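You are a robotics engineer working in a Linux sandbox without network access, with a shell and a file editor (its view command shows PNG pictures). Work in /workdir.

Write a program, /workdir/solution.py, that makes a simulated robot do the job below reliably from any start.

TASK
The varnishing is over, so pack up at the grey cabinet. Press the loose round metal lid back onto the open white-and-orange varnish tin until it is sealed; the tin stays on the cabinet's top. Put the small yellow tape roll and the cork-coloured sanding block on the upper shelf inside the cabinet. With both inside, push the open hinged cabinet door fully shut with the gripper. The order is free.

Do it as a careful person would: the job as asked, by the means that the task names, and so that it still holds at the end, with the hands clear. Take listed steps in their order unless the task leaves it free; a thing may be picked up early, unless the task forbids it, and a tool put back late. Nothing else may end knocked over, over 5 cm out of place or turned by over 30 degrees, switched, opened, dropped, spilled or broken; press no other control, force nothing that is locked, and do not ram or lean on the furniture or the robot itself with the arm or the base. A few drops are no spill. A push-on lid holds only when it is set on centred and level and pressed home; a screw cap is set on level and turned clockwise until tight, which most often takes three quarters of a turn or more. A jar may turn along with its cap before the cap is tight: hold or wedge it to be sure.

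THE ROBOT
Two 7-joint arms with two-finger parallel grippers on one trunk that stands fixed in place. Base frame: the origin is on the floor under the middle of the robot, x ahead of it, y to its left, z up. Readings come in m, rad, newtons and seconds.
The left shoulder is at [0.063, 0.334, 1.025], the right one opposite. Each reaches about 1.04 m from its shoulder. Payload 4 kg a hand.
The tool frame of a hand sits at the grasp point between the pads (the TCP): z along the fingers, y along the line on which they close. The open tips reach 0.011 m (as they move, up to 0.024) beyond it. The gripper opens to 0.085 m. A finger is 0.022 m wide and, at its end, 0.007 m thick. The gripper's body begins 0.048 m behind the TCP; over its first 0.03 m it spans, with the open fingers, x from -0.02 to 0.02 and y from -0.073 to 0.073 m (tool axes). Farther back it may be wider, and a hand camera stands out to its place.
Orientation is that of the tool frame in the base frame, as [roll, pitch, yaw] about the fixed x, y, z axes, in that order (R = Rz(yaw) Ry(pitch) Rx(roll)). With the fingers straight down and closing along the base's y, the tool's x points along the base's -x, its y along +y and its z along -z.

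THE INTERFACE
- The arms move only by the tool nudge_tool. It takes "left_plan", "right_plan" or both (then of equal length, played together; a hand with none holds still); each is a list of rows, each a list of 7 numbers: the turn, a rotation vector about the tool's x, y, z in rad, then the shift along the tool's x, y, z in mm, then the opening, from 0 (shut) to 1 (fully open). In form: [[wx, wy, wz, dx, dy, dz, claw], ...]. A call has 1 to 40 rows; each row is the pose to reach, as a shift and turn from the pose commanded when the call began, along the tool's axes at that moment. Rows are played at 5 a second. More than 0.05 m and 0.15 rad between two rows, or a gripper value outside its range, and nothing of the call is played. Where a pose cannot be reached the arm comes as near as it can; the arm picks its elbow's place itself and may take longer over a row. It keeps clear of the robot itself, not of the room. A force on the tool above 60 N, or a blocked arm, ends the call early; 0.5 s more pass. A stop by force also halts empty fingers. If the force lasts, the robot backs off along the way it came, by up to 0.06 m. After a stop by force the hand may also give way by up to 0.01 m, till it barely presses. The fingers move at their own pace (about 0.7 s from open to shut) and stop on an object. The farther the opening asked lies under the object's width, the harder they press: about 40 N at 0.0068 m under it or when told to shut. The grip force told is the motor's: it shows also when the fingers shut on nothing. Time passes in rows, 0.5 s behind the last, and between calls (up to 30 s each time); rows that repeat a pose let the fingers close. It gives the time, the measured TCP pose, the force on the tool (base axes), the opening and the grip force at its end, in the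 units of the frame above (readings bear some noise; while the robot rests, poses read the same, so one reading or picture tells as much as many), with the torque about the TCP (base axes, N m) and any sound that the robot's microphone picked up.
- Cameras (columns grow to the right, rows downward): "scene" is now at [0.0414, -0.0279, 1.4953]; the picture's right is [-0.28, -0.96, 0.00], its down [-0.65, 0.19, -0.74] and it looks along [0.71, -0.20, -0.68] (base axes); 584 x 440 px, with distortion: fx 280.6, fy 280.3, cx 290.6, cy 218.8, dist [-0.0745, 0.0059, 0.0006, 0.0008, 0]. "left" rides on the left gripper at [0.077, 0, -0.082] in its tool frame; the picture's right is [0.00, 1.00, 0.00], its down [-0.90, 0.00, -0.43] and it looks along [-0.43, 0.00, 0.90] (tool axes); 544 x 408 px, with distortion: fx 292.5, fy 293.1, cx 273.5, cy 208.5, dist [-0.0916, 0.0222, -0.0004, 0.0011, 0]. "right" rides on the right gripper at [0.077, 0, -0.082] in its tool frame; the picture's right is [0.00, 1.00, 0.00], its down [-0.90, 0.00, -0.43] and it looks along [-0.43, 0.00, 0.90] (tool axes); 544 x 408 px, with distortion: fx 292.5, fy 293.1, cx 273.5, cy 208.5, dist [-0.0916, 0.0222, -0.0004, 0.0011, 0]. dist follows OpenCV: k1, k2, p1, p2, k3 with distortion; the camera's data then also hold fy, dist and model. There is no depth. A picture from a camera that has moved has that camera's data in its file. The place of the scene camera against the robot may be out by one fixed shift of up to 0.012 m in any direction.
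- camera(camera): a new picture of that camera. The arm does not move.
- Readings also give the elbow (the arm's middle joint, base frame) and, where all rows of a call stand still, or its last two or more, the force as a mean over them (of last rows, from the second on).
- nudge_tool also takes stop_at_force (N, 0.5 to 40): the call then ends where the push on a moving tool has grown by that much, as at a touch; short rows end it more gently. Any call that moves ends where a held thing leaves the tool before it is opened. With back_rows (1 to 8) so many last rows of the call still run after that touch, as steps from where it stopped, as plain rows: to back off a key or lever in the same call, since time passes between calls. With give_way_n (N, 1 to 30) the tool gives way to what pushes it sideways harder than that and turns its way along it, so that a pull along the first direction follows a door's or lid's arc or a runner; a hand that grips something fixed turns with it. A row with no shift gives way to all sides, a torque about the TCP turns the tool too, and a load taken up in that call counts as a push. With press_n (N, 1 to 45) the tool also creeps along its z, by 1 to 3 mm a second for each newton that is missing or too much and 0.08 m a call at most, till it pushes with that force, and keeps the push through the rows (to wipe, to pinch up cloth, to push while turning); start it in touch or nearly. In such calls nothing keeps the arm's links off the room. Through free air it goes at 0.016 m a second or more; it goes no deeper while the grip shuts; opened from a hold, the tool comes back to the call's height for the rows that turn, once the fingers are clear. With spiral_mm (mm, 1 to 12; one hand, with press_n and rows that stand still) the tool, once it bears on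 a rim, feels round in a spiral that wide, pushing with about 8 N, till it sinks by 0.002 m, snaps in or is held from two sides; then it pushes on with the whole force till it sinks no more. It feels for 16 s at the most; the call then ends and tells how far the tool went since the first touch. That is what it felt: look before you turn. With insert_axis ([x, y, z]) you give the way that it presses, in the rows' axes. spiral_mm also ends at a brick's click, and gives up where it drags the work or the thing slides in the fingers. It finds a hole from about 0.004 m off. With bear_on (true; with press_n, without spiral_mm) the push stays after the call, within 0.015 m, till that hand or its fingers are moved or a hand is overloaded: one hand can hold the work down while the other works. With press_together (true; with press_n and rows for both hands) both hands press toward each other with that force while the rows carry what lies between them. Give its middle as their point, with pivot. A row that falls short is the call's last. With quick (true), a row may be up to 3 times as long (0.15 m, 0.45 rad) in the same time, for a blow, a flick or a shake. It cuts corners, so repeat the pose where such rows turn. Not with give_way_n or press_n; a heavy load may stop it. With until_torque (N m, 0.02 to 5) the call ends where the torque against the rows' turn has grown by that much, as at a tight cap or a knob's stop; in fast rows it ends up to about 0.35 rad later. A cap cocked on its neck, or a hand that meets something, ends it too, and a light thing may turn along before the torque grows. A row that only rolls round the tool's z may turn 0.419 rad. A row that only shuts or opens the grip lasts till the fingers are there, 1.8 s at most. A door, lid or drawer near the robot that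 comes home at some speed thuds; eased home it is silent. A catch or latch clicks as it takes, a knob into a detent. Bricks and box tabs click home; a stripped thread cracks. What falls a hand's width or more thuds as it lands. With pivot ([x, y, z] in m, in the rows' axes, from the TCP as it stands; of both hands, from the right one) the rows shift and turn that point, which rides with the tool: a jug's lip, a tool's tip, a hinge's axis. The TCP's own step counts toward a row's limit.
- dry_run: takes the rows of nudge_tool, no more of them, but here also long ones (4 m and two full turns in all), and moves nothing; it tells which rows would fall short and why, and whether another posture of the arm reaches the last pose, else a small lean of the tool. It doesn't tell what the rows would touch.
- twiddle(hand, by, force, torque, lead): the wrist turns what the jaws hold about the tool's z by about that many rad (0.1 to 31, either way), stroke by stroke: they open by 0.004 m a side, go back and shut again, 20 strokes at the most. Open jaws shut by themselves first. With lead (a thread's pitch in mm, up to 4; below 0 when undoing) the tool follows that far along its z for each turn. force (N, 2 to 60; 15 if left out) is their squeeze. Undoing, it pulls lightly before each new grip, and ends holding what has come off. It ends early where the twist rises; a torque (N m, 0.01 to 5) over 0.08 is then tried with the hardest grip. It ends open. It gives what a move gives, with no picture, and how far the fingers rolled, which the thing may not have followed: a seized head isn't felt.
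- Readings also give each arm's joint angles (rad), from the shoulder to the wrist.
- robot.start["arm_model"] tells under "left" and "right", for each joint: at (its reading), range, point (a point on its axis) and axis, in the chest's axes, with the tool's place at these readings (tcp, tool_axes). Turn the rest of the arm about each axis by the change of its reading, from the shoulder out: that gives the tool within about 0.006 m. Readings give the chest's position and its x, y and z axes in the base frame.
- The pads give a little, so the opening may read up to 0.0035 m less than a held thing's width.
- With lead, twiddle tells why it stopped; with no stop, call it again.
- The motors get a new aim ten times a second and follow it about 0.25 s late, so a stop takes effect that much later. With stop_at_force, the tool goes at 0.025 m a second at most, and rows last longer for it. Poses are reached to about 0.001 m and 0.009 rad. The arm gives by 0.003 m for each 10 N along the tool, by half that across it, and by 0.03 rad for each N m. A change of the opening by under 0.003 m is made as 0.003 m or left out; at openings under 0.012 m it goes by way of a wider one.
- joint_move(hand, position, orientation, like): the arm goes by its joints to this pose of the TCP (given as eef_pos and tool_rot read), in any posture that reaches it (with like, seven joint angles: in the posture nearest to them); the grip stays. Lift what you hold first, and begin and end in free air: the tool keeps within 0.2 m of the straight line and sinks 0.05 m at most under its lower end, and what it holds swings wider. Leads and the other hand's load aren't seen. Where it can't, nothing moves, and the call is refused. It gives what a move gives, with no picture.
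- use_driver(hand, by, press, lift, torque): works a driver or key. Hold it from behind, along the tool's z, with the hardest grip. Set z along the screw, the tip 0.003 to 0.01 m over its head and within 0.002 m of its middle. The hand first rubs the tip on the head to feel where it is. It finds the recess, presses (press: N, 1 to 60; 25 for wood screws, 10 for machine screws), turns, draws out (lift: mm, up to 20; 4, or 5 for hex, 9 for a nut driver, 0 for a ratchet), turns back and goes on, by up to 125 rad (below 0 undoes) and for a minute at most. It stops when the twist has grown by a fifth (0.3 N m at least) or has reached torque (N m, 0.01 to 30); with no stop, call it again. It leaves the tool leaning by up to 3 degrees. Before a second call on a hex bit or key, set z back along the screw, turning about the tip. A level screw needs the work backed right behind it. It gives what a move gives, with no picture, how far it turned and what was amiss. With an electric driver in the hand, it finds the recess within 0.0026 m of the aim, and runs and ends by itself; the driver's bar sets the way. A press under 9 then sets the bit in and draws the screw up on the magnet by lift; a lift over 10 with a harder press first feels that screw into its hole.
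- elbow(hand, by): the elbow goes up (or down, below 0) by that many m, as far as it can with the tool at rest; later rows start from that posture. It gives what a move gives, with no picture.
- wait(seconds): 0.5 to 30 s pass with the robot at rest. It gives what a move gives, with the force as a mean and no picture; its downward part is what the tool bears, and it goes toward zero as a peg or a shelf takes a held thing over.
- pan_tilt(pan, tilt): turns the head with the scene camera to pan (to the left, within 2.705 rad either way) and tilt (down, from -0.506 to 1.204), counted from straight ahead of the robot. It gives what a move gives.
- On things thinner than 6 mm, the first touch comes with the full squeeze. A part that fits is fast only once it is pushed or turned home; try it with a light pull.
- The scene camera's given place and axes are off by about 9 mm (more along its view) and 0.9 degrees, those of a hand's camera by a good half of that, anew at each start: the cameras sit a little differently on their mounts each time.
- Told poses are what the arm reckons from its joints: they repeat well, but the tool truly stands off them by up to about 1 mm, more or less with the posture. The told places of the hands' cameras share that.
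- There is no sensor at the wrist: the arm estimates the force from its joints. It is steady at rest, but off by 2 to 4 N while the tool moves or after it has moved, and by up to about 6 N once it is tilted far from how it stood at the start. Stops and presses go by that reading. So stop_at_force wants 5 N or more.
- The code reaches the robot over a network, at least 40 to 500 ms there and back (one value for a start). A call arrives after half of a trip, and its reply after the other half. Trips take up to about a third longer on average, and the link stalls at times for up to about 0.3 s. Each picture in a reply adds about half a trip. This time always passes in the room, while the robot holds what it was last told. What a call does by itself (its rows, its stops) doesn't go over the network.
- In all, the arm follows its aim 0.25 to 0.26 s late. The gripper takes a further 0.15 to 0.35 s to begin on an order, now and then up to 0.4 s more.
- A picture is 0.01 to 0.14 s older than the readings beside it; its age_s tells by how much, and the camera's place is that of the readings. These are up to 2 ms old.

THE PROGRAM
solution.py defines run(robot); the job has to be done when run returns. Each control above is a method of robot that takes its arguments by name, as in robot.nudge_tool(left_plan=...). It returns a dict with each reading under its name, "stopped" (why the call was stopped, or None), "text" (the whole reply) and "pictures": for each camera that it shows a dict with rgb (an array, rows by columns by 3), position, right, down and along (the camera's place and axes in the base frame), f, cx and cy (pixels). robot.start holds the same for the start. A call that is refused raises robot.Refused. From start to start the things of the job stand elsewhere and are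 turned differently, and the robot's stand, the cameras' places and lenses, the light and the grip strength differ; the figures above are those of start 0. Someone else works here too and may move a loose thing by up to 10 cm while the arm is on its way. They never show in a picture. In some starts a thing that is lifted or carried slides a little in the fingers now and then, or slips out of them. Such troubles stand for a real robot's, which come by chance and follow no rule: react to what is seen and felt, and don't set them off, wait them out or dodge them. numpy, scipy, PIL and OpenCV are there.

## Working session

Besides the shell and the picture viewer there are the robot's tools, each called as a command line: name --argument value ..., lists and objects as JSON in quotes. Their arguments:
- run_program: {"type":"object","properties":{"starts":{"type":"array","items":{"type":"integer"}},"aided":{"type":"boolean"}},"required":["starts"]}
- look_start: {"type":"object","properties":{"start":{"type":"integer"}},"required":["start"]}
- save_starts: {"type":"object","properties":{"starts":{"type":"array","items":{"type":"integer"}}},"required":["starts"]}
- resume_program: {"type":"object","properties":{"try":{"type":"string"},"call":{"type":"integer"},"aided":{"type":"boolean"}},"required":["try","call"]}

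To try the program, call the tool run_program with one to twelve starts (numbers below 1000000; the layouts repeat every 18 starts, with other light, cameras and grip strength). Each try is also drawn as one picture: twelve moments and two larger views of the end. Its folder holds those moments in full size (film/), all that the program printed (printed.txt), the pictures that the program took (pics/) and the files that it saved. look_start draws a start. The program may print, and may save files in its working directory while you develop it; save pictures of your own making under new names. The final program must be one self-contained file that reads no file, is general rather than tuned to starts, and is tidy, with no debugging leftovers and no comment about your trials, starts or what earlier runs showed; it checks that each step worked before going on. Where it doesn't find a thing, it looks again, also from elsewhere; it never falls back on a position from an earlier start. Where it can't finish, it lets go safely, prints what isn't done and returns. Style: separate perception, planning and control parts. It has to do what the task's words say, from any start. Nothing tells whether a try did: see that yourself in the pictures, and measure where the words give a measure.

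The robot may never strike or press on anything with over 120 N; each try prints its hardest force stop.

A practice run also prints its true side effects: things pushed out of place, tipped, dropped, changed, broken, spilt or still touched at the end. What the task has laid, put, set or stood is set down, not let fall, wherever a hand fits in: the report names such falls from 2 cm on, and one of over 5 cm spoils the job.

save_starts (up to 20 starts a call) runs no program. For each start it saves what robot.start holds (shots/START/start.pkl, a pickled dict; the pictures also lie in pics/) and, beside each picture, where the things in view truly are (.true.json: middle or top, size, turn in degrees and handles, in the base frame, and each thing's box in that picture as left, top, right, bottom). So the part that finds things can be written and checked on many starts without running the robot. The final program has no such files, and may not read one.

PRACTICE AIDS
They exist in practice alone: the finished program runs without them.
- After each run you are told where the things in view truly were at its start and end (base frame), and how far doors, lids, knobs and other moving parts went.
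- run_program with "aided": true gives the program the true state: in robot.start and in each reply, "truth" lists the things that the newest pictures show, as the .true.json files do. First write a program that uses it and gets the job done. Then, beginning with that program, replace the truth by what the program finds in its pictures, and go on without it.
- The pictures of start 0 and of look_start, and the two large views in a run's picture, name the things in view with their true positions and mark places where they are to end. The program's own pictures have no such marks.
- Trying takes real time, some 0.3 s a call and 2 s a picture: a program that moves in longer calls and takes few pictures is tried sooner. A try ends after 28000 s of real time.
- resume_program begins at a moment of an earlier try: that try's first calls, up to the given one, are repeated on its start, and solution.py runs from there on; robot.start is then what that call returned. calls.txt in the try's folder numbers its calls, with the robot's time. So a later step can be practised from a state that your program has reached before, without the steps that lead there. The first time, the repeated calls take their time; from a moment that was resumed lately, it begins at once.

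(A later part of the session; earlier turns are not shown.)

```bash
cd /workdir/dev; cat b_perc.py
```

```text
# ======================================================================================
# Perception
# ======================================================================================

# A patch of colour: an upright prism with that footprint, at these heights over what it stands on.
Shape = namedtuple("Shape", "colour half corner heights hole", defaults=(0.0,))
Sighting = namedtuple("Sighting", "place yaw shape score")
Surface = namedtuple("Surface", "z u_range v_range")


def round_shape(colour, radius, heights, hole=0.0):
    return Shape(colour, np.array([radius, radius]), radius, heights, hole)


def block_shape(length, width, height):
    return Shape("orange", np.array([length, width]) / 2, 0.003, tuple(np.linspace(0.001, height, 7)))


DOT = round_shape("orange", DOT_RADIUS, (0.002,))
TIN_MOUTH = round_shape("orange", 0.0435, (TIN_HEIGHT - 0.004,))
TAPE = round_shape("yellow", TAPE_RADIUS, tuple(np.linspace(0.001, TAPE_HEIGHT, 5)), hole=0.0185)
BLOCK = block_shape(*BLOCK_SIZE)
BLOCK_ON_EDGE = block_shape(*BLOCK_SIZE[[0, 2, 1]])

TOP = Surface(TOP_Z, (0.0, DEPTH), (-HALF_WIDTH, HALF_WIDTH))
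SHELF = Surface(SHELF_Z, (SHELF_FRONT, 0.30), (-0.345, 0.0))


def ramp(value, low, high):
    return np.clip((value - low) / (high - low), 0, 1)


def outline_distance(offsets, half, corner):
    """Signed distance in the plane from a rectangle with rounded corners."""
    a, b = np.moveaxis(np.abs(offsets) - half + corner, -1, 0)
    return np.hypot(np.maximum(a, 0), np.maximum(b, 0)) + np.minimum(np.maximum(a, b), 0) - corner


class Camera:
    """A picture's camera, put right by its mounting error: a shift and a turn in its own axes."""

    def __init__(self, picture, error=np.zeros(6)):
        told = np.array([picture["right"], picture["down"], picture["along"]], float)
        self.position = np.array(picture["position"]) + error[:3] @ told
        self.axes = Rotation.from_rotvec(error[3:]).as_matrix() @ told
        self.focal = np.array([picture["f"], picture.get("fy", picture["f"])])
        self.middle = np.array([picture["cx"], picture["cy"]])
        self.distortion = np.array(picture.get("dist", np.zeros(5)), float)
        self.size = np.array(picture["rgb"].shape[1::-1])

    def project(self, points):
        """The pixels of points, and which of them lie in the picture."""
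        seen = (points - self.position) @ self.axes.T
        x, y = np.moveaxis(seen[..., :2] / np.maximum(seen[..., 2:], 1e-3), -1, 0).clip(-3, 3)
        k1, k2, p1, p2, k3 = self.distortion
        r = x * x + y * y
        radial = 1 + r * (k1 + r * (k2 + r * k3))
        pixels = np.stack([x * radial + 2 * p1 * x * y + p2 * (r + 2 * x * x),
                           y * radial + 2 * p2 * x * y + p1 * (r + 2 * y * y)], axis=-1) * self.focal + self.middle
        return pixels, (r < 2.5) & ((pixels > 2) & (pixels < self.size - 3)).all(axis=-1)

    def rays(self):
        """The unit ray of each pixel."""
        pixels = np.stack(np.meshgrid(*map(np.arange, self.size)), axis=-1).reshape(-1, 1, 2)
        flat = cv2.undistortPoints((pixels - self.middle) / self.focal, np.eye(3), self.distortion)[:, 0]
        rays = np.column_stack([flat, np.ones(len(flat))]) @ self.axes
        return (rays / np.linalg.norm(rays, axis=1, keepdims=True)).reshape(*self.size[::-1], 3)


class View(Camera):
    """A picture, and which of its pixels show the room rather than the robot (given as balls)."""

    def __init__(self, picture, error, robot_balls):
        super().__init__(picture, error)
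        self.picture = picture
        self.rgb = np.asarray(picture["rgb"], np.float32)
        self.ray = self.rays()
        self.free = outline_distance(self.trace(PLATFORM_Z) - PLATFORM_MIDDLE, PLATFORM_HALF + 0.02, 0.0) > 0
        for middle, radius in zip(*robot_balls):
            far = np.linalg.norm(middle - self.position)
            if far > 1.15 * radius:
                self.free &= self.ray @ (middle - self.position) < np.sqrt(far ** 2 - (1.1 * radius) ** 2)

    def trace(self, z, pixels=...):
        """Where the rays of those pixels come down to height z."""
        ray = self.ray[pixels]
        drop = max(self.position[2] - z, 1e-4)
        return self.position[:2] + ray[..., :2] * (drop / np.maximum(-ray[..., 2:], 1e-6))

    def lookup(self, image, points, outside=0.0):
        """An image's values at the pixels of points."""
        pixels, inside = self.project(points)
        flat = np.where(inside[..., None], pixels, -9).reshape(-1, 2)
        return map_coordinates(image, flat[:, ::-1].T, order=1, cval=outside).reshape(inside.shape)

    def colours(self, cabinet, surface):
        """How orange and how yellow each pixel is, with the grey surface as the measure of white."""
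        spot = cabinet.local(np.dstack([self.trace(surface.z), np.zeros(self.free.shape)]))
        on_it = self.free & within(spot[..., 0], *surface.u_range) & within(spot[..., 1], *surface.v_range)
        smooth = cv2.GaussianBlur(self.rgb, (0, 0), 0.8)
        sample = smooth[on_it if on_it.sum() > 300 else self.free] + 1
        tint = np.median(sample / sample.mean(axis=1, keepdims=True), axis=0)
        red, green, blue = np.moveaxis(smooth / tint, -1, 0)
        warm = ramp((red - blue) / (red + green + blue + 15), 0.07, 0.19)
        yellow = ramp((green - blue) / np.maximum(red - blue, 1), 0.66, 0.78)
        return {"orange": warm * (1 - yellow), "yellow": warm * yellow}


def within(values, low, high):
    return (values > low) & (values < high)


def miss_distance(view, pixels, shape, foot, x, y, yaw):
    """How far the rays of those pixels pass outside the shape, as it stands at that place on height foot."""
    turn = about_z(yaw)[:2, :2]
    offsets = [(view.trace(foot + height, pixels) - (x, y)) @ turn for height in shape.heights]
    miss = np.min([outline_distance(offset, shape.half, shape.corner) for offset in offsets], axis=0)
    return np.maximum(miss, shape.hole - np.linalg.norm(offsets[-1], axis=-1)) if shape.hole else miss


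def fit_shape(view, colour, usable, shape, foot, guess):
    """Move the shape from the guess (x, y, yaw) till it covers its patch of colour; the score is their overlap."""
    turning = shape.corner < shape.half.max()
    pose, extent = np.array(guess, float), np.hypot(*shape.half) + shape.heights[-1] - shape.heights[0]
    grain = np.linalg.norm(view.position - [*pose[:2], foot + shape.heights[-1]]) / view.focal[0]
    near = np.nonzero(usable & (np.linalg.norm(view.trace(foot + shape.heights[-1]) - pose[:2], axis=-1) < extent + 0.04))
    near = tuple(index[::len(near[0]) // 9000 + 1] for index in near)
    for softness, band in ((max(0.003, grain), 0.02), (0.8 * grain, 0.004 + 2 * grain)):
        chosen = np.abs(miss_distance(view, near, shape, foot, *pose)) < band
        pixels = tuple(index[chosen] for index in near)
        if len(pixels[0]) < 20:
            return None

        def mismatch(free):
            miss = miss_distance(view, pixels, shape, foot, *free[:2], free[-1] if turning else 0.0)
            return 0.5 - 0.5 * np.tanh(miss / softness) - colour[pixels]

        count = 3 if turning else 2
        pose[:count] = least_squares(mismatch, pose[:count], x_scale=[0.01, 0.01, 0.2][:count], max_nfev=12).x
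    miss = miss_distance(view, near, shape, foot, *pose)
    inside, patch = miss < 0, (colour[near] > 0.5) & (miss < 0.008 + grain)
    grid = np.mgrid[-1:1:9j, -1:1:9j].reshape(2, -1).T * shape.half * 0.85 @ about_z(pose[2])[:2, :2].T + pose[:2]
    shown = view.lookup(usable.astype(np.float32), np.column_stack([grid, np.full(81, foot + shape.heights[-1])])).mean()
    score = (inside & patch).sum() / max((inside | patch).sum(), 1) * min(1.0, shown / 0.7)
    return Sighting(np.array([*pose[:2], foot]), pose[2], shape, score)


def sightings(view, cabinet, surface, shape, foot=None, tin=None, tries=3):
    """The places on a surface where the picture shows the shape, best first. A tin that stands there hides things."""
    foot = surface.z if foot is None else foot
    colour, usable, cell = view.colours(cabinet, surface)[shape.colour], view.free.copy(), 0.004
    if tin is not None:
        body = round_shape(None, TIN_RADIUS + 0.004, tuple(np.linspace(0, TIN_HEIGHT, 9)))
        usable &= miss_distance(view, ..., body, TOP_Z, *tin[:2], 0.0) > 0
    u, v = np.meshgrid(np.arange(surface.u_range[0] - 0.05, surface.u_range[1] + 0.03, cell),
                       np.arange(surface.v_range[0] - 0.05, surface.v_range[1] + 0.05, cell))
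    places = cabinet.place(np.dstack([u, v, np.full(u.shape, foot + np.mean(shape.heights))]))
    plan = view.lookup(colour * usable, places).astype(np.float32)
    spread = np.sqrt(shape.half.prod()) / cell
    blob = cv2.GaussianBlur(plan, (0, 0), 0.7 * spread) - cv2.GaussianBlur(plan, (0, 0), 1.4 * spread)
    peaks = np.argwhere((blob >= cv2.dilate(blob, np.ones((9, 9)))) & (blob > 0.06))
    found = []
    for peak in sorted(map(tuple, peaks), key=lambda peak: -blob[peak])[:tries]:
        offsets = (places - places[peak])[..., :2]
        offsets = offsets[(plan > 0.5) & (np.linalg.norm(offsets, axis=-1) < 0.07)]
        yaw = heading_of(np.linalg.eigh(offsets.T @ offsets)[1][:, 1])
        seen = fit_shape(view, colour, usable, shape, foot, (*places[peak][:2], yaw))
        if seen is not None:
            u, v, _ = cabinet.local(seen.place)
            if within(u, *(surface.u_range + np.array([-0.03, 0.03]))) and within(v, *(surface.v_range + np.array([-0.03, 0.03]))):
                found.append(seen)
    return sorted(found, key=lambda seen: -seen.score)


def mounting_error(shots, height):
    """A hand camera's mounting error, from pictures and the pixels where they show one point of known height.

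    Returns the error, the point, and the worst misfit in pixels.
    """
    def misfit(values):
        point = np.r_[values[6:], height]
        return np.concatenate([Camera(picture, values[:6]).project(point)[0] - pixel for picture, pixel, _ in shots])

    def residuals(values):
        return np.r_[misfit(values) / 0.7, values[:3] / 0.005, values[3:6] / 0.009]

    values = least_squares(residuals, np.r_[np.zeros(6), shots[-1][2][:2]], x_scale=0.005).x
    return values[:6], np.r_[values[6:], height], np.abs(misfit(values)).max()
```

```bash
cd /workdir/dev; cat c_plan.py
```

```text
# ======================================================================================
# Planning
# ======================================================================================

Solid = namedtuple("Solid", "name centre half yaw corner", defaults=(0.0, 0.0))
Option = namedtuple("Option", "cost poses note", defaults=(None,))
Plan = namedtuple("Plan", "cost poses note first last")

ARM_MARGIN = 0.015          # the least room for the links; the hand may come closer
ROUTE_MARGIN = 0.020        # the least room for any part on the way between two jobs


def slab(name, low, high):
    low, high = np.array(low, float), np.array(high, float)
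    return Solid(name, (low + high) / 2, (high - low) / 2)


def drum(name, middle, radius, low, high):
    return Solid(name, at_height(middle, (low + high) / 2), np.array([radius, radius, (high - low) / 2]), 0.0, radius)


def distance_to(solid, points):
    """Signed distance of points from an upright box with rounded upright edges."""
    d = np.abs((points - solid.centre) @ about_z(solid.yaw)) - solid.half
    a, b = d[..., 0] + solid.corner, d[..., 1] + solid.corner
    side = np.hypot(np.maximum(a, 0), np.maximum(b, 0)) + np.minimum(np.maximum(a, b), 0) - solid.corner
    return np.hypot(np.maximum(side, 0), np.maximum(d[..., 2], 0)) + np.minimum(np.maximum(side, d[..., 2]), 0)


TRUNK = [slab("trunk", (-0.10, -0.45, 0.66), (0.165, 0.45, 0.745)),
         slab("trunk", (-0.12, -0.12, 0.0), (0.12, 0.12, 0.70)),
         drum("trunk", (-0.04, 0.0), 0.045, 0.70, 1.50),
         drum("trunk", (-0.03, 0.0), 0.115, 1.41, 1.66)]


def furniture(cabinet):
    """The cabinet, its door, the walls of its corner, the wall shelf and the bench beside it."""
    inner = HALF_WIDTH - 0.02
    parts = [slab("top", (0, -HALF_WIDTH, TOP_Z - TOP_THICKNESS), (DEPTH, HALF_WIDTH, TOP_Z)),
             slab("left half", (0, 0, 0), (DEPTH, HALF_WIDTH, TOP_Z - TOP_THICKNESS)),
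             slab("handle", (-0.04, 0.02, 0.48), (0, 0.06, 0.64)),
             slab("side", (0, -HALF_WIDTH, 0), (DEPTH, -inner, TOP_Z - TOP_THICKNESS)),
             slab("shelf", (SHELF_FRONT, -inner, 0), (DEPTH, 0, SHELF_Z)),
             slab("wall", (DEPTH + 0.005, -1.5, 0), (2.0, 2.5, 3)),
             slab("wall", (-2.5, -2.0, 0), (2.0, SIDE_WALL_V, 3)),
             slab("wall shelf", (0.20, -0.6, 1.53), (0.5, 0.6, 1.9)),
             slab("wall shelf", (0.30, -0.6, 1.39), (0.5, 0.6, 1.6)),
             slab("bench", (-1.5, 0.86, 0), (0.3, 2.0, 1.0)),
             slab("bench", (-1.5, 0.98, 0), (0.3, 2.0, 1.25))]
    door = Solid("door", cabinet.on_door(DOOR_WIDTH / 2, -DOOR_THICKNESS / 2, DOOR_TOP / 2),
                 np.array([DOOR_THICKNESS, DOOR_WIDTH, DOOR_TOP]) / 2, cabinet.yaw + cabinet.door)
    return [Solid(s.name, cabinet.place(s.centre), s.half, cabinet.yaw) for s in parts] + [door]


def hand_balls(opening):
    """Balls (x, y, z, radius in the tool frame) that fill the hand; the first FINGER_BALLS are the fingers."""
    y, tip = opening / 2, tip_reach(opening)
    finger = [(-0.007, y + 0.0035, tip - 0.004, 0.0045), (0.007, y + 0.0035, tip - 0.004, 0.0045),
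              (0, y + 0.005, tip - 0.020, 0.012), (0, y + 0.012, tip - 0.046, 0.019)]
    knuckle = [(0, 0.025 + y / 2, -0.055, 0.021), (0, 0.052, -0.075, 0.019), (0.058, 0.028, -0.150, 0.026)]
    middle = [(0, 0, -0.098, 0.042), (0, 0, -0.135, 0.046), (0.080, 0, -0.090, 0.026), (0.058, 0, -0.150, 0.026),
              (0, 0, -0.175, 0.048), (0, 0, -0.215, 0.048)]
    both = lambda balls: [(x, side * y, z, r) for x, y, z, r in balls for side in (-1, 1)]
    return np.array(both(finger) + both(knuckle) + middle)


FINGER_BALLS = 8
# Balls along the links: from joint, to joint, share of the way, radius.
LINK_BALLS = [(1, 3, t, 0.058) for t in (0.0, 0.15, 0.3, 0.45, 0.6, 0.75, 0.88)] + [(3, 5, 0.0, 0.064)] + \
             [(3, 5, t, 0.052) for t in (0.2, 0.4, 0.6, 0.8)] + [(5, 6, 0.0, 0.056), (5, 6, 0.3, 0.052)]
UPPER_ARM_BALLS, WRIST_BALLS = 6, 3


class Arm:
    """One arm's kinematics, for many postures at once."""

    def __init__(self, model, chest):
        self.at = np.array(model["at"])
        self.low, self.high = np.array(model["range"]).T
        self.point = np.array(model["point"]) + chest
        self.axis = np.array([unit(axis) for axis in model["axis"]])
        self.tcp = np.array(model["tcp"]) + chest
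        self.tool = Rotation.from_matrix(np.array(model["tool_axes"]).T).as_matrix()
        self.shoulder = self.point[1]

    def forward(self, q):
        """The joints' points and axes, the TCP and the tool's axes for each posture."""
        q = np.atleast_2d(q)
        turn, shift = np.tile(np.eye(3), (len(q), 1, 1)), np.zeros((len(q), 3))
        points, axes = np.empty((2, len(q), 7, 3))
        for j in range(7):
            points[:, j], axes[:, j] = turn @ self.point[j] + shift, turn @ self.axis[j]
            turn = turn @ Rotation.from_rotvec(np.outer(q[:, j] - self.at[j], self.axis[j])).as_matrix()
            shift = points[:, j] - turn @ self.point[j]
        return points, axes, turn @ self.tcp + shift, turn @ self.tool

    def pose(self, q):
        _, _, tcp, tool = self.forward(q)
        return Pose(tcp[0], tool[0])

    def converge(self, q, p, R, rounds):
        """Lead each posture to its pose by the least joint motion; also tell which ones got there."""
        q = np.array(np.atleast_2d(q), float)
        for done in range(rounds + 1):
            points, axes, tcp, tool = self.forward(q)
            miss = np.hstack([p - tcp, 0.3 * Rotation.from_matrix(R @ tool.transpose(0, 2, 1)).as_rotvec()])
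            if done == rounds:
                return q, np.linalg.norm(miss, axis=1) < 1e-3
            back = np.concatenate([np.cross(axes, tcp[:, None] - points), 0.3 * axes], axis=2)
            step = (back @ np.linalg.solve(back.transpose(0, 2, 1) @ back + 1e-4 * np.eye(6), miss[..., None]))[..., 0]
            step *= np.minimum(1, 0.6 / (np.abs(step).max(axis=1, keepdims=True) + 1e-9))
            q = np.clip(q + step, self.low, self.high)

    def balls(self, q, in_hand):
        """Middles and radii of the balls that fill the links, then of those given in the tool frame."""
        points, _, tcp, tool = self.forward(q)
        links = np.stack([points[:, a] + (points[:, b] - points[:, a]) * t for a, b, t, _ in LINK_BALLS], axis=1)
        hand = tcp[:, None] + in_hand[:, :3] @ tool.transpose(0, 2, 1)
        return np.concatenate([links, hand], axis=1), np.r_[[ball[3] for ball in LINK_BALLS], in_hand[:, 3]]


class Planner:
    """Finds postures and routes for one arm among solids and beside the other arm.

    touch names the solids that the fingers and the load may meet; load holds balls in the tool frame.
    """

    def __init__(self, arm, posture, other_balls, solids, opening, touch=(), load=()):
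        self.arm, self.posture, self.other = arm, np.array(posture), other_balls
        self.solids, self.touch = solids, touch
        self.in_hand = np.vstack([np.reshape(load, (-1, 4)), hand_balls(opening)])
        self.touching = len(load) + FINGER_BALLS
        self.random = np.random.default_rng(0)

    def hand_room(self, middles):
        """The least distance from the hand's balls to the solids."""
        room = np.full(middles.shape[:-2], np.inf)
        for solid in self.solids:
            first = self.touching if solid.name in self.touch else 0
            gap = distance_to(solid, middles[..., first:, :]) - self.in_hand[first:, 3]
            room = np.minimum(room, gap.min(axis=-1))
        return room

    def room(self, q):
        """For each posture: the room for the hand, and the room for the links and toward the robot itself."""
        middles, radii = self.arm.balls(q, self.in_hand)
        count = len(LINK_BALLS)
        gaps = [distance_to(solid, middles[:, 1:count]) - radii[1:count] for solid in self.solids]
        column = drum("column", self.arm.shoulder, 0.06, 0.70, self.arm.shoulder[2])
        far = count - WRIST_BALLS
        gaps += [distance_to(solid, middles) - radii for solid in TRUNK]
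        gaps.append(distance_to(column, middles[:, far:]) - radii[far:])
        gaps.append(ball_gaps(middles[:, far:], radii[far:], middles[:, :UPPER_ARM_BALLS], radii[:UPPER_ARM_BALLS]))
        gaps.append(ball_gaps(middles, radii, *self.other) - 0.01)
        return self.hand_room(middles[:, count:]), np.min([gap.min(axis=1) for gap in gaps], axis=0)

    def plans(self, options, margin=0.004, near=None, seeds=24, most=40):
        """Plans for the options, best first. An option is a chain of poses that the tool follows in straight lines."""
        if not options:
            return []
        near = self.posture if near is None else near
        legs = range(len(options[0].poses) - 1)
        counts = [max(steps_needed(o.poses[k], o.poses[k + 1], 0.02, 0.1) for o in options) for k in legs]
        chains = [[o.poses[0]] + [pose for k in legs for pose in between(o.poses[k], o.poses[k + 1], counts[k])]
                  for o in options]
        p = np.array([[pose.p for pose in chain] for chain in chains])
        R = np.array([[pose.R for pose in chain] for chain in chains])
        hand_room = self.hand_room(p[:, :, None] + self.in_hand[:, :3] @ R.transpose(0, 1, 3, 2)).min(axis=1)
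        stretch = np.linalg.norm(p - 0.31 * R[..., 2] - self.arm.shoulder, axis=2)
        cost = np.array([o.cost for o in options]) + 60 * np.maximum(0, margin + 0.012 - hand_room)
        usable = np.flatnonzero((hand_room >= margin) & (stretch.max(axis=1) < 0.732) & (stretch.min(axis=1) > 0.24))
        usable = usable[np.argsort(cost[usable])]
        for first in range(0, len(usable), most):
            which = np.repeat(usable[first:first + most], seeds)
            q = self.random.uniform(self.arm.low, self.arm.high, (len(which), 7))
            q[::seeds] = near
            q, reached = self.arm.converge(q, p[which, 0], R[which, 0], 25)
            found = self.follow(q[reached], which[reached], p, R)
            plans = [Plan(cost[k] + strain + 0.25 * np.abs(a - near).max() + 0.05 * np.abs(a - near).sum(),
                          options[k].poses, options[k].note, a, b) for k, a, b, strain in found]
            if plans:
                return sorted(plans, key=lambda plan: plan.cost)
        return []

    def follow(self, q, which, p, R):
        """Run the postures along their chains; return (chain, first posture, last posture, strain) for the good ones."""
        first, strain = q, np.zeros(len(q))
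        for k in range(p.shape[1]):
            if not len(q):
                return []
            moved, good = self.arm.converge(q, p[which, k], R[which, k], 3)
            leap = np.abs(moved - q).max(axis=1)
            to_limit = np.minimum(moved - self.arm.low, self.arm.high - moved).min(axis=1)
            link_room = self.room(moved)[1]
            good &= (leap < 0.3) & (to_limit > 0.05) & (link_room > ARM_MARGIN)
            strain = np.max([strain, 25 * (0.05 - link_room), 4 * (0.3 - to_limit), 5 * (leap - 0.12),
                             2 * (0.5 - moved[:, 3]), 1.5 * (0.3 - np.abs(moved[:, 5]))], axis=0)
            q, first, which, strain = moved[good], first[good], which[good], strain[good]
        return list(zip(which, first, q, strain))

    def holds_from_here(self, poses):
        """Can the tool go from where it is through these poses in straight lines?"""
        chain = [self.arm.pose(self.posture)]
        for pose in poses:
            chain += between(chain[-1], pose, steps_needed(chain[-1], pose, 0.02, 0.1))
        p, R = np.array([[pose.p for pose in chain[1:]]]), np.array([[pose.R for pose in chain[1:]]])
        return bool(self.follow(self.posture[None], np.zeros(1, int), p, R))

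    def route(self, goal):
        """Postures to go through, each in a straight line of the joints, up to the goal; None if none are found."""
        ends = np.array([self.posture, goal])
        ends_room = np.minimum(*self.room(ends))

        def clear(q):
            # Close to either end, the room need not be more than it is there.
            away = np.abs(q[:, None] - ends).max(axis=2)
            needed = np.minimum(ROUTE_MARGIN, (ends_room - 0.003 + 0.03 * away).min(axis=1))
            return np.minimum(*self.room(q)) >= needed

        def edge_clear(a, b):
            return clear(np.linspace(a, b, int(np.abs(b - a).max() / 0.025) + 2)).all()

        if edge_clear(*ends):
            return [goal]
        for spread in (0.3, 0.6, 1.0):
            along = self.random.uniform(-0.15, 1.15, (500, 1)).clip(0, 1)
            noise = self.random.normal(size=(500, 7)) * spread * self.random.uniform(0.3, 1.2, (500, 1))
            q = ends[0] + along * (ends[1] - ends[0]) + noise
            q = q[((q > self.arm.low + 0.1) & (q < self.arm.high - 0.1)).all(axis=1)]
            nodes = np.vstack([ends, q[np.minimum(*self.room(q)) > ROUTE_MARGIN + 0.015][:160]])
            path = lazy_shortest_path(nodes, edge_clear)
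            if path is not None:
                return list(nodes[path[1:]])
        return None


def ball_gaps(middles, radii, other_middles, other_radii):
    """For each of the first balls, the gap to the nearest of the others."""
    squares = (middles ** 2).sum(-1)[..., None] + (other_middles ** 2).sum(-1)[..., None, :] \
        - 2 * middles @ np.swapaxes(other_middles, -1, -2)
    return (np.sqrt(np.maximum(squares, 0)) - other_radii).min(axis=-1) - radii


def lazy_shortest_path(nodes, edge_clear, checks=350):
    """The shortest path from node 0 to node 1, testing only edges that a shortest path would use."""
    weights = np.linalg.norm(nodes[:, None] - nodes, axis=2) ** 1.15 + 0.25
    passed = set()
    while checks > 0:
        lengths, before = dijkstra(weights, indices=0, return_predecessors=True)
        if not np.isfinite(lengths[1]):
            return None
        path = [1]
        while path[0]:
            path.insert(0, before[path[0]])
        for a, b in zip(path, path[1:]):
            if (a, b) not in passed:
                checks -= 1
                if not edge_clear(nodes[a], nodes[b]):
                    weights[a, b] = weights[b, a] = np.inf
                    break
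                passed.add((a, b))
        else:
            return path
    return None
```

```bash
cd /workdir/dev; cat d_ctrl.py dbg.py xlib.py e3.py e4.py off.py
```

```text
# ======================================================================================
# Control
# ======================================================================================

class Body:
    """Drives the robot, and keeps its newest readings and the poses and openings last commanded."""

    def __init__(self, robot):
        self.robot, self.readings = robot, robot.start
        chest = np.array(robot.start["chest position"])
        self.arms = {hand: Arm(robot.start["arm_model"][hand], chest) for hand in HANDS}
        self.aim = {hand: self.pose(hand) for hand in HANDS}
        self.claw = {hand: FULL_OPENING if self.opening(hand) > 0.08 else 0.0 for hand in HANDS}

    def pose(self, hand):
        return Pose(np.array(self.readings[hand + "_eef_pos"]),
                    Rotation.from_euler("xyz", self.readings[hand + "_tool_rot"]).as_matrix())

    def posture(self, hand):
        return np.array(self.readings[hand + "_joint angles"])

    def force(self, hand):
        return np.array(self.readings[hand + "_contact_force"])

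    def opening(self, hand):
        return self.readings[hand + "_gripper_width"]

    def balls(self, hand):
        middles, radii = self.arms[hand].balls(self.posture(hand), hand_balls(self.opening(hand)))
        return middles[0], radii

    def note(self, reply, hand, aim):
        """Keep a reply. Where the tool is not at its aim, the robot goes on from where the tool is."""
        self.readings = reply
        pose = self.pose(hand)
        there = np.linalg.norm(pose.p - aim.p) < 0.0025 and angle_between(pose.R, aim.R) < 0.025
        pressing = np.linalg.norm(self.force(hand)) > 4.5
        self.aim[hand] = aim if (there or pressing) and not reply["stopped"] else pose
        LOG(self, hand, aim)

    def play(self, hand, poses, **options):
        """Play one row for each pose; tell why the call stopped early, if it did."""
        start, claw = self.aim[hand], float(np.clip(self.claw[hand] / FULL_OPENING, 0, 1))
        rows = [[*Rotation.from_matrix(start.R.T @ pose.R).as_rotvec().tolist(),
                 *(1000 * start.R.T @ (pose.p - start.p)).tolist(), claw] for pose in poses]
        self.note(self.robot.nudge_tool(**{hand + "_plan": rows}, **options), hand, poses[-1])
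        return self.readings["stopped"]

    def move(self, hand, *poses, speed=0.15, **options):
        """Go through the poses in straight lines; tell why the move stopped early, if it did."""
        path = [self.aim[hand]]
        for pose in poses:
            path += between(path[-1], pose, steps_needed(path[-1], pose, speed / 5, 0.11))
        for first in range(1, len(path), 40):
            if self.play(hand, path[first:first + 40], **options):
                break
        return self.readings["stopped"]

    def grip(self, hand, opening):
        """Drive the fingers to an opening; tell the opening at which they came to rest."""
        self.claw[hand] = opening
        self.play(hand, [self.aim[hand]] * 3)
        return self.opening(hand)

    def travel(self, hand, route):
        """Go by the joints through the postures, in pieces over which the tool keeps near a straight line."""
        arm = self.arms[hand]
        for goal in route:
            for _ in range(12):
                line = np.linspace(self.posture(hand), goal, 25)
                tcp = arm.forward(line)[2]
                last = max(k for k in range(1, 25) if k == 1 or nearly_straight(tcp[:k + 1]))
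                if self.swing(hand, line[last]):
                    return self.readings["stopped"]
                if last == 24:
                    break
        return None

    def swing(self, hand, posture):
        pose = self.arms[hand].pose(posture)
        reply = self.robot.joint_move(hand=hand, position=pose.p.tolist(), like=posture.tolist(),
                                      orientation=Rotation.from_matrix(pose.R).as_euler("xyz").tolist())
        self.note(reply, hand, pose)
        return reply["stopped"]

    def picture(self, camera):
        reply = self.robot.camera(camera=camera)
        self.truth = reply.get("truth")
        return reply["pictures"][camera]


def nearly_straight(points):
    line = np.linspace(points[0], points[-1], len(points))
    return (np.linalg.norm(points - line, axis=1).max() < 0.12
            and points[:, 2].min() > min(points[0, 2], points[-1, 2]) - 0.03)


import pickle, time
np.set_printoptions(precision=4, suppress=True, linewidth=200)
_LOGF=[]
def DBG(*a):
    if not _LOGF: _LOGF.append(open('log.txt','w'))
    print(*a,file=_LOGF[0],flush=True)
def LOG(b,h,aim):
    p=b.pose(h); r=b.readings
    extra=[l for l in r['text'].split('\n') if not l.startswith(('left_','right_','chest','head','clock','left joints','right joints','truth','stops so far'))]
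    DBG('   .',h[0],r['clock'],p.p,'err',np.round((p.p-aim.p)*1000,1),round(angle_between(p.R,aim.R),3),'F',r[h+'_contact_force'],'w',r[h+'_gripper_width'],r[h+'_gripper_force'],' | '.join(extra).replace("the commanded pose now lies on the row's line, as far along as the tool got",'').replace('the force on the tool changed by as much as was asked','force')[:300])
A=np.radians
class X:
    def __init__(s,robot,cab,things):
        s.b=Body(robot); s.cab=cab; s.things=things
    def planner(s,h,opening=None,**kw):
        o='left' if h=='right' else 'right'
        return Planner(s.b.arms[h],s.b.posture(h),s.b.balls(o),furniture(s.cab)+s.things,s.b.opening(h) if opening is None else opening,**kw)
    def goto(s,h,options,opening=None,touch=(),load=()):
        t=time.process_time(); plans=s.planner(h,opening,touch=touch,load=load).plans(options); t1=time.process_time()
        for pl in plans[:5]:
            r=s.planner(h,load=load).route(pl.first)
            if r is not None:
                DBG('plan',len(plans),round(pl.cost,2),pl.note,pl.first,'route',len(r),'cpu',round(t1-t,2),round(time.process_time()-t1,2))
                s.b.travel(h,r); DBG('   posture off',s.b.posture(h)-pl.first); return pl
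        raise Trouble('no plan %d'%len(plans))
    def truth(s,cam='scene',names=('lid','wood varnish tin')):
        s.b.picture(cam)
        out={t['name']:t for t in s.b.truth}
        for n in names:
            if n in out: DBG('TRUTH',n,out[n]['centre'],'tilt',out[n]['tilt'],out[n]['foot_top_z'],out[n]['yaw'],{k:v for k,v in out[n].items() if k not in('name','centre','tilt','foot_top_z','yaw','size','box')})
        return out
def tip_pose(point,R,opening=0.0):
    "pose whose lowest finger-tip edge is at the point"
    low=R@np.array([-FINGER_WIDTH/2*np.sign(R[2,0]),0,tip_reach(opening)])
    return Pose(point-low,R)
def from_truth(robot,extra=()):
    th={t['name']:t for t in list(robot.start['truth'])+list(extra)}
    d=th['right grey cabinet door']; p=np.array(d['pivot']); c=np.array(d['centre'])
    a=np.round(np.degrees(wrap(heading_of(c-p)-np.arctan2(-0.022,-0.173)))/15)*15
    cab=Cabinet(*(p+0.349*level(A(a+90)))[:2],A(a),A(100))
    return cab,th
def solids_of(cab,th):
    return [drum('tin',th['wood varnish tin']['centre'],0.053,0.9,1.017),Solid('block',np.array(th['sanding block']['centre']),BLOCK_SIZE/2,A(th['sanding block']['yaw'])),Solid('back',cab.place([0.33,0,0.94]),np.array([0.11,0.36,0.045]),cab.yaw)]
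def pointing(target,heading,pitch,dist,roll=0):
    R=hand_axes(heading,pitch,roll); return Pose(np.array(target)-R[:,2]*dist,R)
def run(robot):
    cab=Cabinet(*(np.array([0.705,-0.142,0])+0.349*level(A(135)))[:2],A(45),A(100))
    lid=np.array([0.44,0.211,0.9]); tin=np.array([0.653,0.077,0.9])
    th=[drum('tin',tin,0.053,0.9,1.017),drum('tape',(0.57,0.219),0.031,0.9,0.92),Solid('block',np.array([0.398,0.34,0.915]),BLOCK_SIZE/2,A(-43)),Solid('back',cab.place([0.33,0,0.94]),np.array([0.11,0.36,0.045]),cab.yaw)]
    x=X(robot,cab,th); b=x.b; h='right'
    x.goto('left',[Option(0,[Pose(np.array([0.2,0.5,1.2]),hand_axes(A(d),A(90)))]) for d in range(0,360,30)])
    w=0.04
    b.grip(h,w)
    R=hand_axes(cab.yaw,A(70))
    back=np.sqrt(LID_RADIUS**2-(w/2)**2)
    p0=lid+cab.inward*(back+0.008)+UP*0.001; p1=lid+cab.inward*(back-0.035)+UP*0.001
    pl=x.goto(h,[Option(0,[tip_pose(p0+UP*0.06,R,w),tip_pose(p0,R,w),tip_pose(p1,R,w)])],touch=('top','tape'))
    b.move(h,tip_pose(p0+UP*0.012,R,w))
    b.move(h,tip_pose(p0-UP*0.01,R,w),speed=0.01,stop_at_force=5)
    print('touch z',b.pose(h).p[2]-pl.poses[1].p[2]+0.001)
    b.move(h,pl.poses[1]); b.move(h,pl.poses[2],speed=0.03)
    b.move(h,shifted(b.aim[h],UP*0.06+cab.inward*0.01))
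    t=x.truth('right'); lid=np.array(t['lid']['centre']); print('lid local',cab.local(lid))
    depth=0.016
    opts=[]
    for d in (-20,-10,0,10,20):
      for roll in(90,-90):
        H=cab.yaw+A(d); R=hand_axes(H,0,A(roll))
        g=Pose(at_height(lid,0.9025)-level(H)*(LID_RADIUS-depth+tip_reach(0)),R)
        opts.append(Option(abs(d)/40,[shifted(g,-level(H)*0.05),g,shifted(g,UP*0.15)],(d,roll)))
    pl=x.goto(h,opts,touch=('top','left half'))
    b.move(h,pl.poses[1],speed=0.05)
    b.grip(h,0); x.truth('scene')
    b.move(h,shifted(pl.poses[1],UP*0.03),speed=0.05); x.truth('scene')
    b.move(h,pl.poses[2]); x.truth('scene')
    load=[(0,0,0.06,0.01),(0.04,0,0.06,0.012),(-0.04,0,0.06,0.012),(0,0,0.1,0.012)]
    opts=[]
    for d in range(-60,61,15):
        H=cab.yaw+A(d); R=hand_axes(H,0,A(pl.note[1]))
        g=Pose(at_height(tin,RIM_Z+0.002)-level(H)*(TIN_RADIUS+0.003+tip_reach(0)),R)
        opts.append(Option(0,[shifted(g,UP*0.035),g,shifted(g,-level(H)*0.04)],H))
    pl=x.goto(h,opts,touch=('tin',),load=load,opening=0.03); H=pl.note
    x.truth('scene'); b.picture(h)
    b.move(h,shifted(pl.poses[1],UP*0.001),speed=0.03); x.truth('scene'); b.picture(h)
    b.grip(h,0.03); x.truth('scene'); b.picture(h)
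    b.move(h,pl.poses[2],speed=0.05); x.truth('scene'); b.picture(h)
    w=0.06; b.grip(h,w)
    R=hand_axes(H,A(15))
    touch=np.sqrt(TIN_RADIUS**2-(w/2)**2)
    tipc=lambda d: Pose(at_height(tin,RIM_Z+0.002)-level(H)*d-R[:,2]*tip_reach(w),R)
    pl=x.goto(h,[Option(0,[tipc(touch+0.05),tipc(touch)])],touch=('tin',))
    x.truth(h)
    for d in (0.012,0.006,0.003,0.001,0.0,-0.001,-0.002):
        b.move(h,tipc(touch+d),speed=0.02); print('d',d); x.truth(h)
    b.move(h,tipc(touch+0.03),speed=0.05); x.truth(h)
def run(robot):
    cab=Cabinet(*(np.array([0.705,-0.142,0])+0.349*level(A(135)))[:2],A(45),A(100))
    tin=np.array([0.653,0.077,0.9])
    th=[drum('tin',tin,0.053,0.9,1.021),Solid('back',cab.place([0.33,0,0.94]),np.array([0.11,0.36,0.045]),cab.yaw)]
    x=X(robot,cab,th); b=x.b; h='right'
    b.move(h,shifted(b.aim[h],UP*0.05)); b.grip(h,0)
    pt=at_height(tin,RIM_Z+0.0035)
    opts=[Option((90-p)/30,[tip_pose(pt+UP*0.04,hand_axes(A(35),A(p))),tip_pose(pt-UP*0.0,hand_axes(A(35),A(p)))],p) for p in (50,60,70,80)]
    pl=x.goto(h,opts,touch=('tin',)); b.picture(h)
    b.move(h,shifted(pl.poses[1],UP*0.001),speed=0.05)
    down=(pl.poses[1].R.T@-UP).tolist()
    for f in (15,25,35,45):
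        b.play(h,[b.aim[h]]*12,press_n=f,insert_axis=down); print('press',f,[k for k in b.readings if 'sound' in k])
    x.truth(h)
    b.move(h,shifted(b.aim[h],UP*0.06),speed=0.05); x.truth(h)
    b.grip(h,0.06); b.picture(h)
import pickle,glob,json,time,sys,os
D=os.path.dirname(os.path.abspath(__file__))+'/'
for f in('a_head','b_perc','b_cab','c_plan','d_ctrl','xlib'):
    if os.path.exists(D+f+'.py'): exec(compile(open(D+f+'.py').read(),f,'exec'))
np.set_printoptions(precision=4, suppress=True, linewidth=200)
def hand_only(p,w=0.085):
    Rc=np.array([p['right'],p['down'],p['along']]); Rt=np.array([[0,1,0],[-0.9022,0,-0.4314],[-0.4314,0,0.9022]])
    R=Rc.T@Rt; t=p['position']-R@[0.077,0,-0.082]; b=hand_balls(w); return t+b[:,:3]@R.T,b[:,3]
def start_of(s):
    d=pickle.load(open(D+f'../shots/{s}/start.pkl','rb')); th={}
    for c in ['scene','left','right']:
        for t in json.load(open(D+f'../shots/{s}/pics/000_{c}.true.json'))['things']: th.setdefault(t['name'],t)
    d['truth']=list(th.values())
    class R: start=d
    cab,th=from_truth(R); return R,cab,th
def all_balls(b):
    l,r=b.balls('left'),b.balls('right'); return np.vstack([l[0],r[0]]),np.r_[l[1],r[1]]
```

```bash
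cd /workdir/dev; cat t1.py e5.py geo.py mont.py; ls ../runs ../shots/0 ../shots/0/pics; cat ../shots/0/pics/000_scene.true.json | head -c 5000; nproc; free -g
```

```text
from off import *
out={}
for f in sorted(glob.glob('../runs/010_start*/data.pkl')):
    d=pickle.load(open(f,'rb')); s=int(f.split('start')[1].split('/')[0])
    if 'tin' not in d: continue
    R,cab,th=start_of(s); shots=[]; t=time.time(); sc=[]
    for k in range(5):
        p=d['cal%d'%k][0]; v=View(p,np.zeros(6),hand_only(p)); ss=sightings(v,cab,TOP,DOT); g=ss[0]; sc.append([round(x.score,2) for x in ss[:2]])
        shots.append((p,v.project(g.place+UP*0.002)[0],g.place))
    e,pt,mis=mounting_error(shots,0.902); out[s]=e
    print(s,'err',np.round(e[:3]*1000,1),np.round(np.degrees(e[3:]),2),'dot',np.round((pt-th['lid']['centre'])[:2]*1000,1),'misfit',round(mis,2),np.array(sc,dtype=object).tolist().__repr__().replace('np.float64',''),round(time.time()-t,1))
    for n,k,sh in(('tape','insulating tape',TAPE),('block','sanding block',BLOCK),('tin','wood varnish tin',TIN_MOUTH)):
        p=d[n][0]; v=View(p,e,hand_only(p)); ss=sightings(v,cab,TOP,sh); g=ss[0]
        print('     ',n,np.round((g.place-th[k]['centre'])[:2]*1000,1),round((np.degrees(g.yaw)-th[k]['yaw']+90)%180-90,1) if n=='block' else '',[float(round(x.score,2)) for x in ss],end='')
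    print()
pickle.dump(out,open('errs.pkl','wb'))
def run(robot):
    cab,th=from_truth(robot)
    x=X(robot,cab,solids_of(cab,th)); b=x.b; h='right'; data={}
    def snap(n,cam='right'): data[n]=(b.picture(cam),b.truth); pickle.dump(data,open('data.pkl','wb'))
    x.goto('left',[Option(0,[Pose(np.array([0.12,0.52,1.22]),hand_axes(A(d),A(90)))]) for d in range(0,360,30)])
    snap('scene0','scene'); cab,th=from_truth(robot,b.truth)
    lid=np.array(th['lid']['centre'])
    def look(t,dist,pitch):
        H=heading_of(np.array(t)-b.arms[h].shoulder)
        return x.goto(h,[Option(abs(d)/30+abs(p-pitch)/10,[pointing(t,H+A(d),A(p),dist)],(d,p)) for d in(-30,-15,0,15,30) for p in range(20,81,10)])
    H=heading_of(lid-b.arms[h].shoulder)
    pl=x.goto(h,[Option(abs(d)/30+abs(p-55)/10,[pointing(lid,H+A(d),A(p),0.24),pointing(lid,H+A(d),A(p),0.12),pointing(lid,H+A(d),A(p),0.12,A(90)),pointing(lid,H+A(d),A(p),0.12,A(-80)),pointing(lid,H+A(d),A(p),0.24,A(-80))],(d,p)) for d in(-30,-15,0,15,30) for p in range(35,76,10)])
    snap('cal0')
    for k in (1,2,3,4): b.move(h,pl.poses[k]); snap('cal%d'%k)
    for n,k,d in(('tape','insulating tape',0.17),('block','sanding block',0.17),('tin','wood varnish tin',0.12)):
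        t=np.array(th[k]['centre']); t[2]=th[k]['foot_top_z'][1]
        look(t,d,55); snap(n)
    look(cab.place([0,-0.2,0.85]),0.3,30); snap('front')
    look(cab.place([0.08,-0.17,0.5]),0.22,40); snap('shelf')
    look(cab.place([-0.15,-0.36,0.87]),0.2,60); snap('door')
import numpy as np, cv2, pickle, json, sys
sys.path.insert(0,'/workdir')
def load(path):
    j=json.load(open(path+'.json')); j['rgb']=cv2.imread(path+'.png')[...,::-1].copy()
    for k in('position','right','down','along','dist'): j[k]=np.array(j[k],float)
    return j
def proj(p,X):
    R=np.array([p['right'],p['down'],p['along']]); Y=(np.asarray(X,float)-p['position'])@R.T
    x,y=Y[...,0]/Y[...,2],Y[...,1]/Y[...,2]; k1,k2,p1,p2,k3=p['dist']; r=x*x+y*y; d=1+k1*r+k2*r*r
    return np.stack([p['f']*(x*d+2*p1*x*y+p2*(r+2*x*x))+p['cx'],p['fy']*(y*d+p1*(r+2*y*y)+2*p2*x*y)+p['cy']],-1),(Y[...,2]>0.02)&(r<2.5)
def ray(p,uv):
    K=np.array([[p['f'],0,p['cx']],[0,p['fy'],p['cy']],[0,0,1]])
    n=cv2.undistortPointsIter(np.asarray(uv,float).reshape(-1,1,2),K,p['dist'],None,None,(3,30,1e-9)).reshape(-1,2)
    return np.c_[n,np.ones(len(n))]@np.array([p['right'],p['down'],p['along']])
def hit(p,uv,axis,val,o,R):
    R3=np.eye(3); R3[:2,:2]=R; c=R3.T@(p['position']-np.r_[o,0]); d=ray(p,uv)@R3
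    return c+d*((val-c[axis])/d[:,axis])[:,None]
def ortho(p,o,R,axis,val,ra,rb,res):
    "picture laid on a plane of the cabinet frame; columns: ra, rows: rb"
    a=np.arange(ra[0],ra[1],res*np.sign(ra[1]-ra[0])); b=np.arange(rb[0],rb[1],res*np.sign(rb[1]-rb[0])); A,B=np.meshgrid(a,b)
    X={2:np.stack([B,A,A*0+val],-1),0:np.stack([A*0+val,A,B],-1),1:np.stack([A,A*0+val,B],-1)}[axis]
    R3=np.eye(3); R3[:2,:2]=R; uv,ok=proj(p,X@R3.T+np.r_[o,0]); uv[~ok]=-5
    im=cv2.remap(p['rgb'],uv[...,0].astype('f4'),uv[...,1].astype('f4'),cv2.INTER_CUBIC)
    for v in np.arange(-2,2,0.1):
        i=int(round((v-ra[0])/(a[1]-a[0]))); j=int(round((v-rb[0])/(b[1]-b[0])))
        if 0<=i<len(a): cv2.line(im,(i,0),(i,8),(255,0,0)); cv2.putText(im,'%.1f'%v,(i-10,20),0,0.35,(255,255,0))
        if 0<=j<len(b): cv2.line(im,(0,j),(8,j),(255,0,0)); cv2.putText(im,'%.1f'%v,(10,j+4),0,0.35,(255,255,0))
    return im
import sys
from PIL import Image
out=sys.argv[1]; cols=int(sys.argv[2]); sc=float(sys.argv[3]); fs=sys.argv[4:]
ims=[Image.open(f).convert('RGB') for f in fs]
ims=[i.resize((int(i.width*sc),int(i.height*sc)),Image.LANCZOS) for i in ims]
w=max(i.width for i in ims); h=max(i.height for i in ims); rows=(len(ims)+cols-1)//cols
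m=Image.new('RGB',(w*cols,h*rows))
for k,i in enumerate(ims): m.paste(i,((k%cols)*w,(k//cols)*h))
m.save(out)
../runs:
003_start2
004_start2
005_start2
006_start2
007_start2
008_start2
009_start2
010_start0
010_start10
010_start13
010_start15
010_start17
010_start3
010_start6
010_start7

../shots/0:
pics
start.pkl

../shots/0/pics:
000_left.json
000_left.png
000_left.true.json
000_right.json
000_right.png
000_right.true.json
000_scene.json
000_scene.png
000_scene.true.json
{"time_s": 0.0, "things": [{"name": "wood varnish tin", "centre": [0.726, -0.083, 0.958], "size": [0.106, 0.106, 0.117], "yaw": -153.0, "tilt": 0, "foot_top_z": [0.9, 1.017], "box": [228, 177, 267, 227]}, {"name": "insulating tape", "centre": [0.921, -0.055, 0.909], "size": [0.062, 0.062, 0.019], "yaw": 48.0, "tilt": 0, "foot_top_z": [0.9, 0.919], "box": [225, 175, 241, 186]}, {"name": "top grey cabinet shelf", "top": [0.885, 0.0, 0.482], "size": [0.69, 0.406], "yaw": -90.0}, {"name": "sanding block", "centre": [0.725, 0.286, 0.915], "size": [0.11, 0.062, 0.03], "yaw": -143.0, "tilt": 0, "foot_top_z": [0.9, 0.93]}, {"name": "right grey cabinet door", "centre": [0.475, -0.371, 0.47], "handles": [[0.357, -0.441, 0.558]], "moves": "turns", "axis": [0.0, 0.0, 1.0], "pivot": [0.648, -0.349, 0.47], "now": 100.0, "shut_open": [0.0, 105.0], "box": [315, 223, 408, 400]}, {"name": "lid", "centre": [0.71, 0.041, 0.902], "size": [0.105, 0.105, 0.004], "yaw": -90.0, "tilt": 0, "foot_top_z": [0.9, 0.903], "box": [195, 215, 228, 238]}]}2
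               total        used        free      shared  buff/cache   available
Mem:               3           0           3           0           0           3
Swap:              0           0           0
```

```bash
cd /workdir/dev; python mont.py /tmp/m1.png 3 1.0 $(for s in 0 1 2 3 4 5 6 7 8; do echo ../shots/$s/pics/000_scene.png; done); python mont.py /tmp/m2.png 3 1.0 $(for s in 9 10 11 12 13 14 15 16 17; do echo ../shots/$s/pics/000_scene.png; done)
```

```text
(no output)
```

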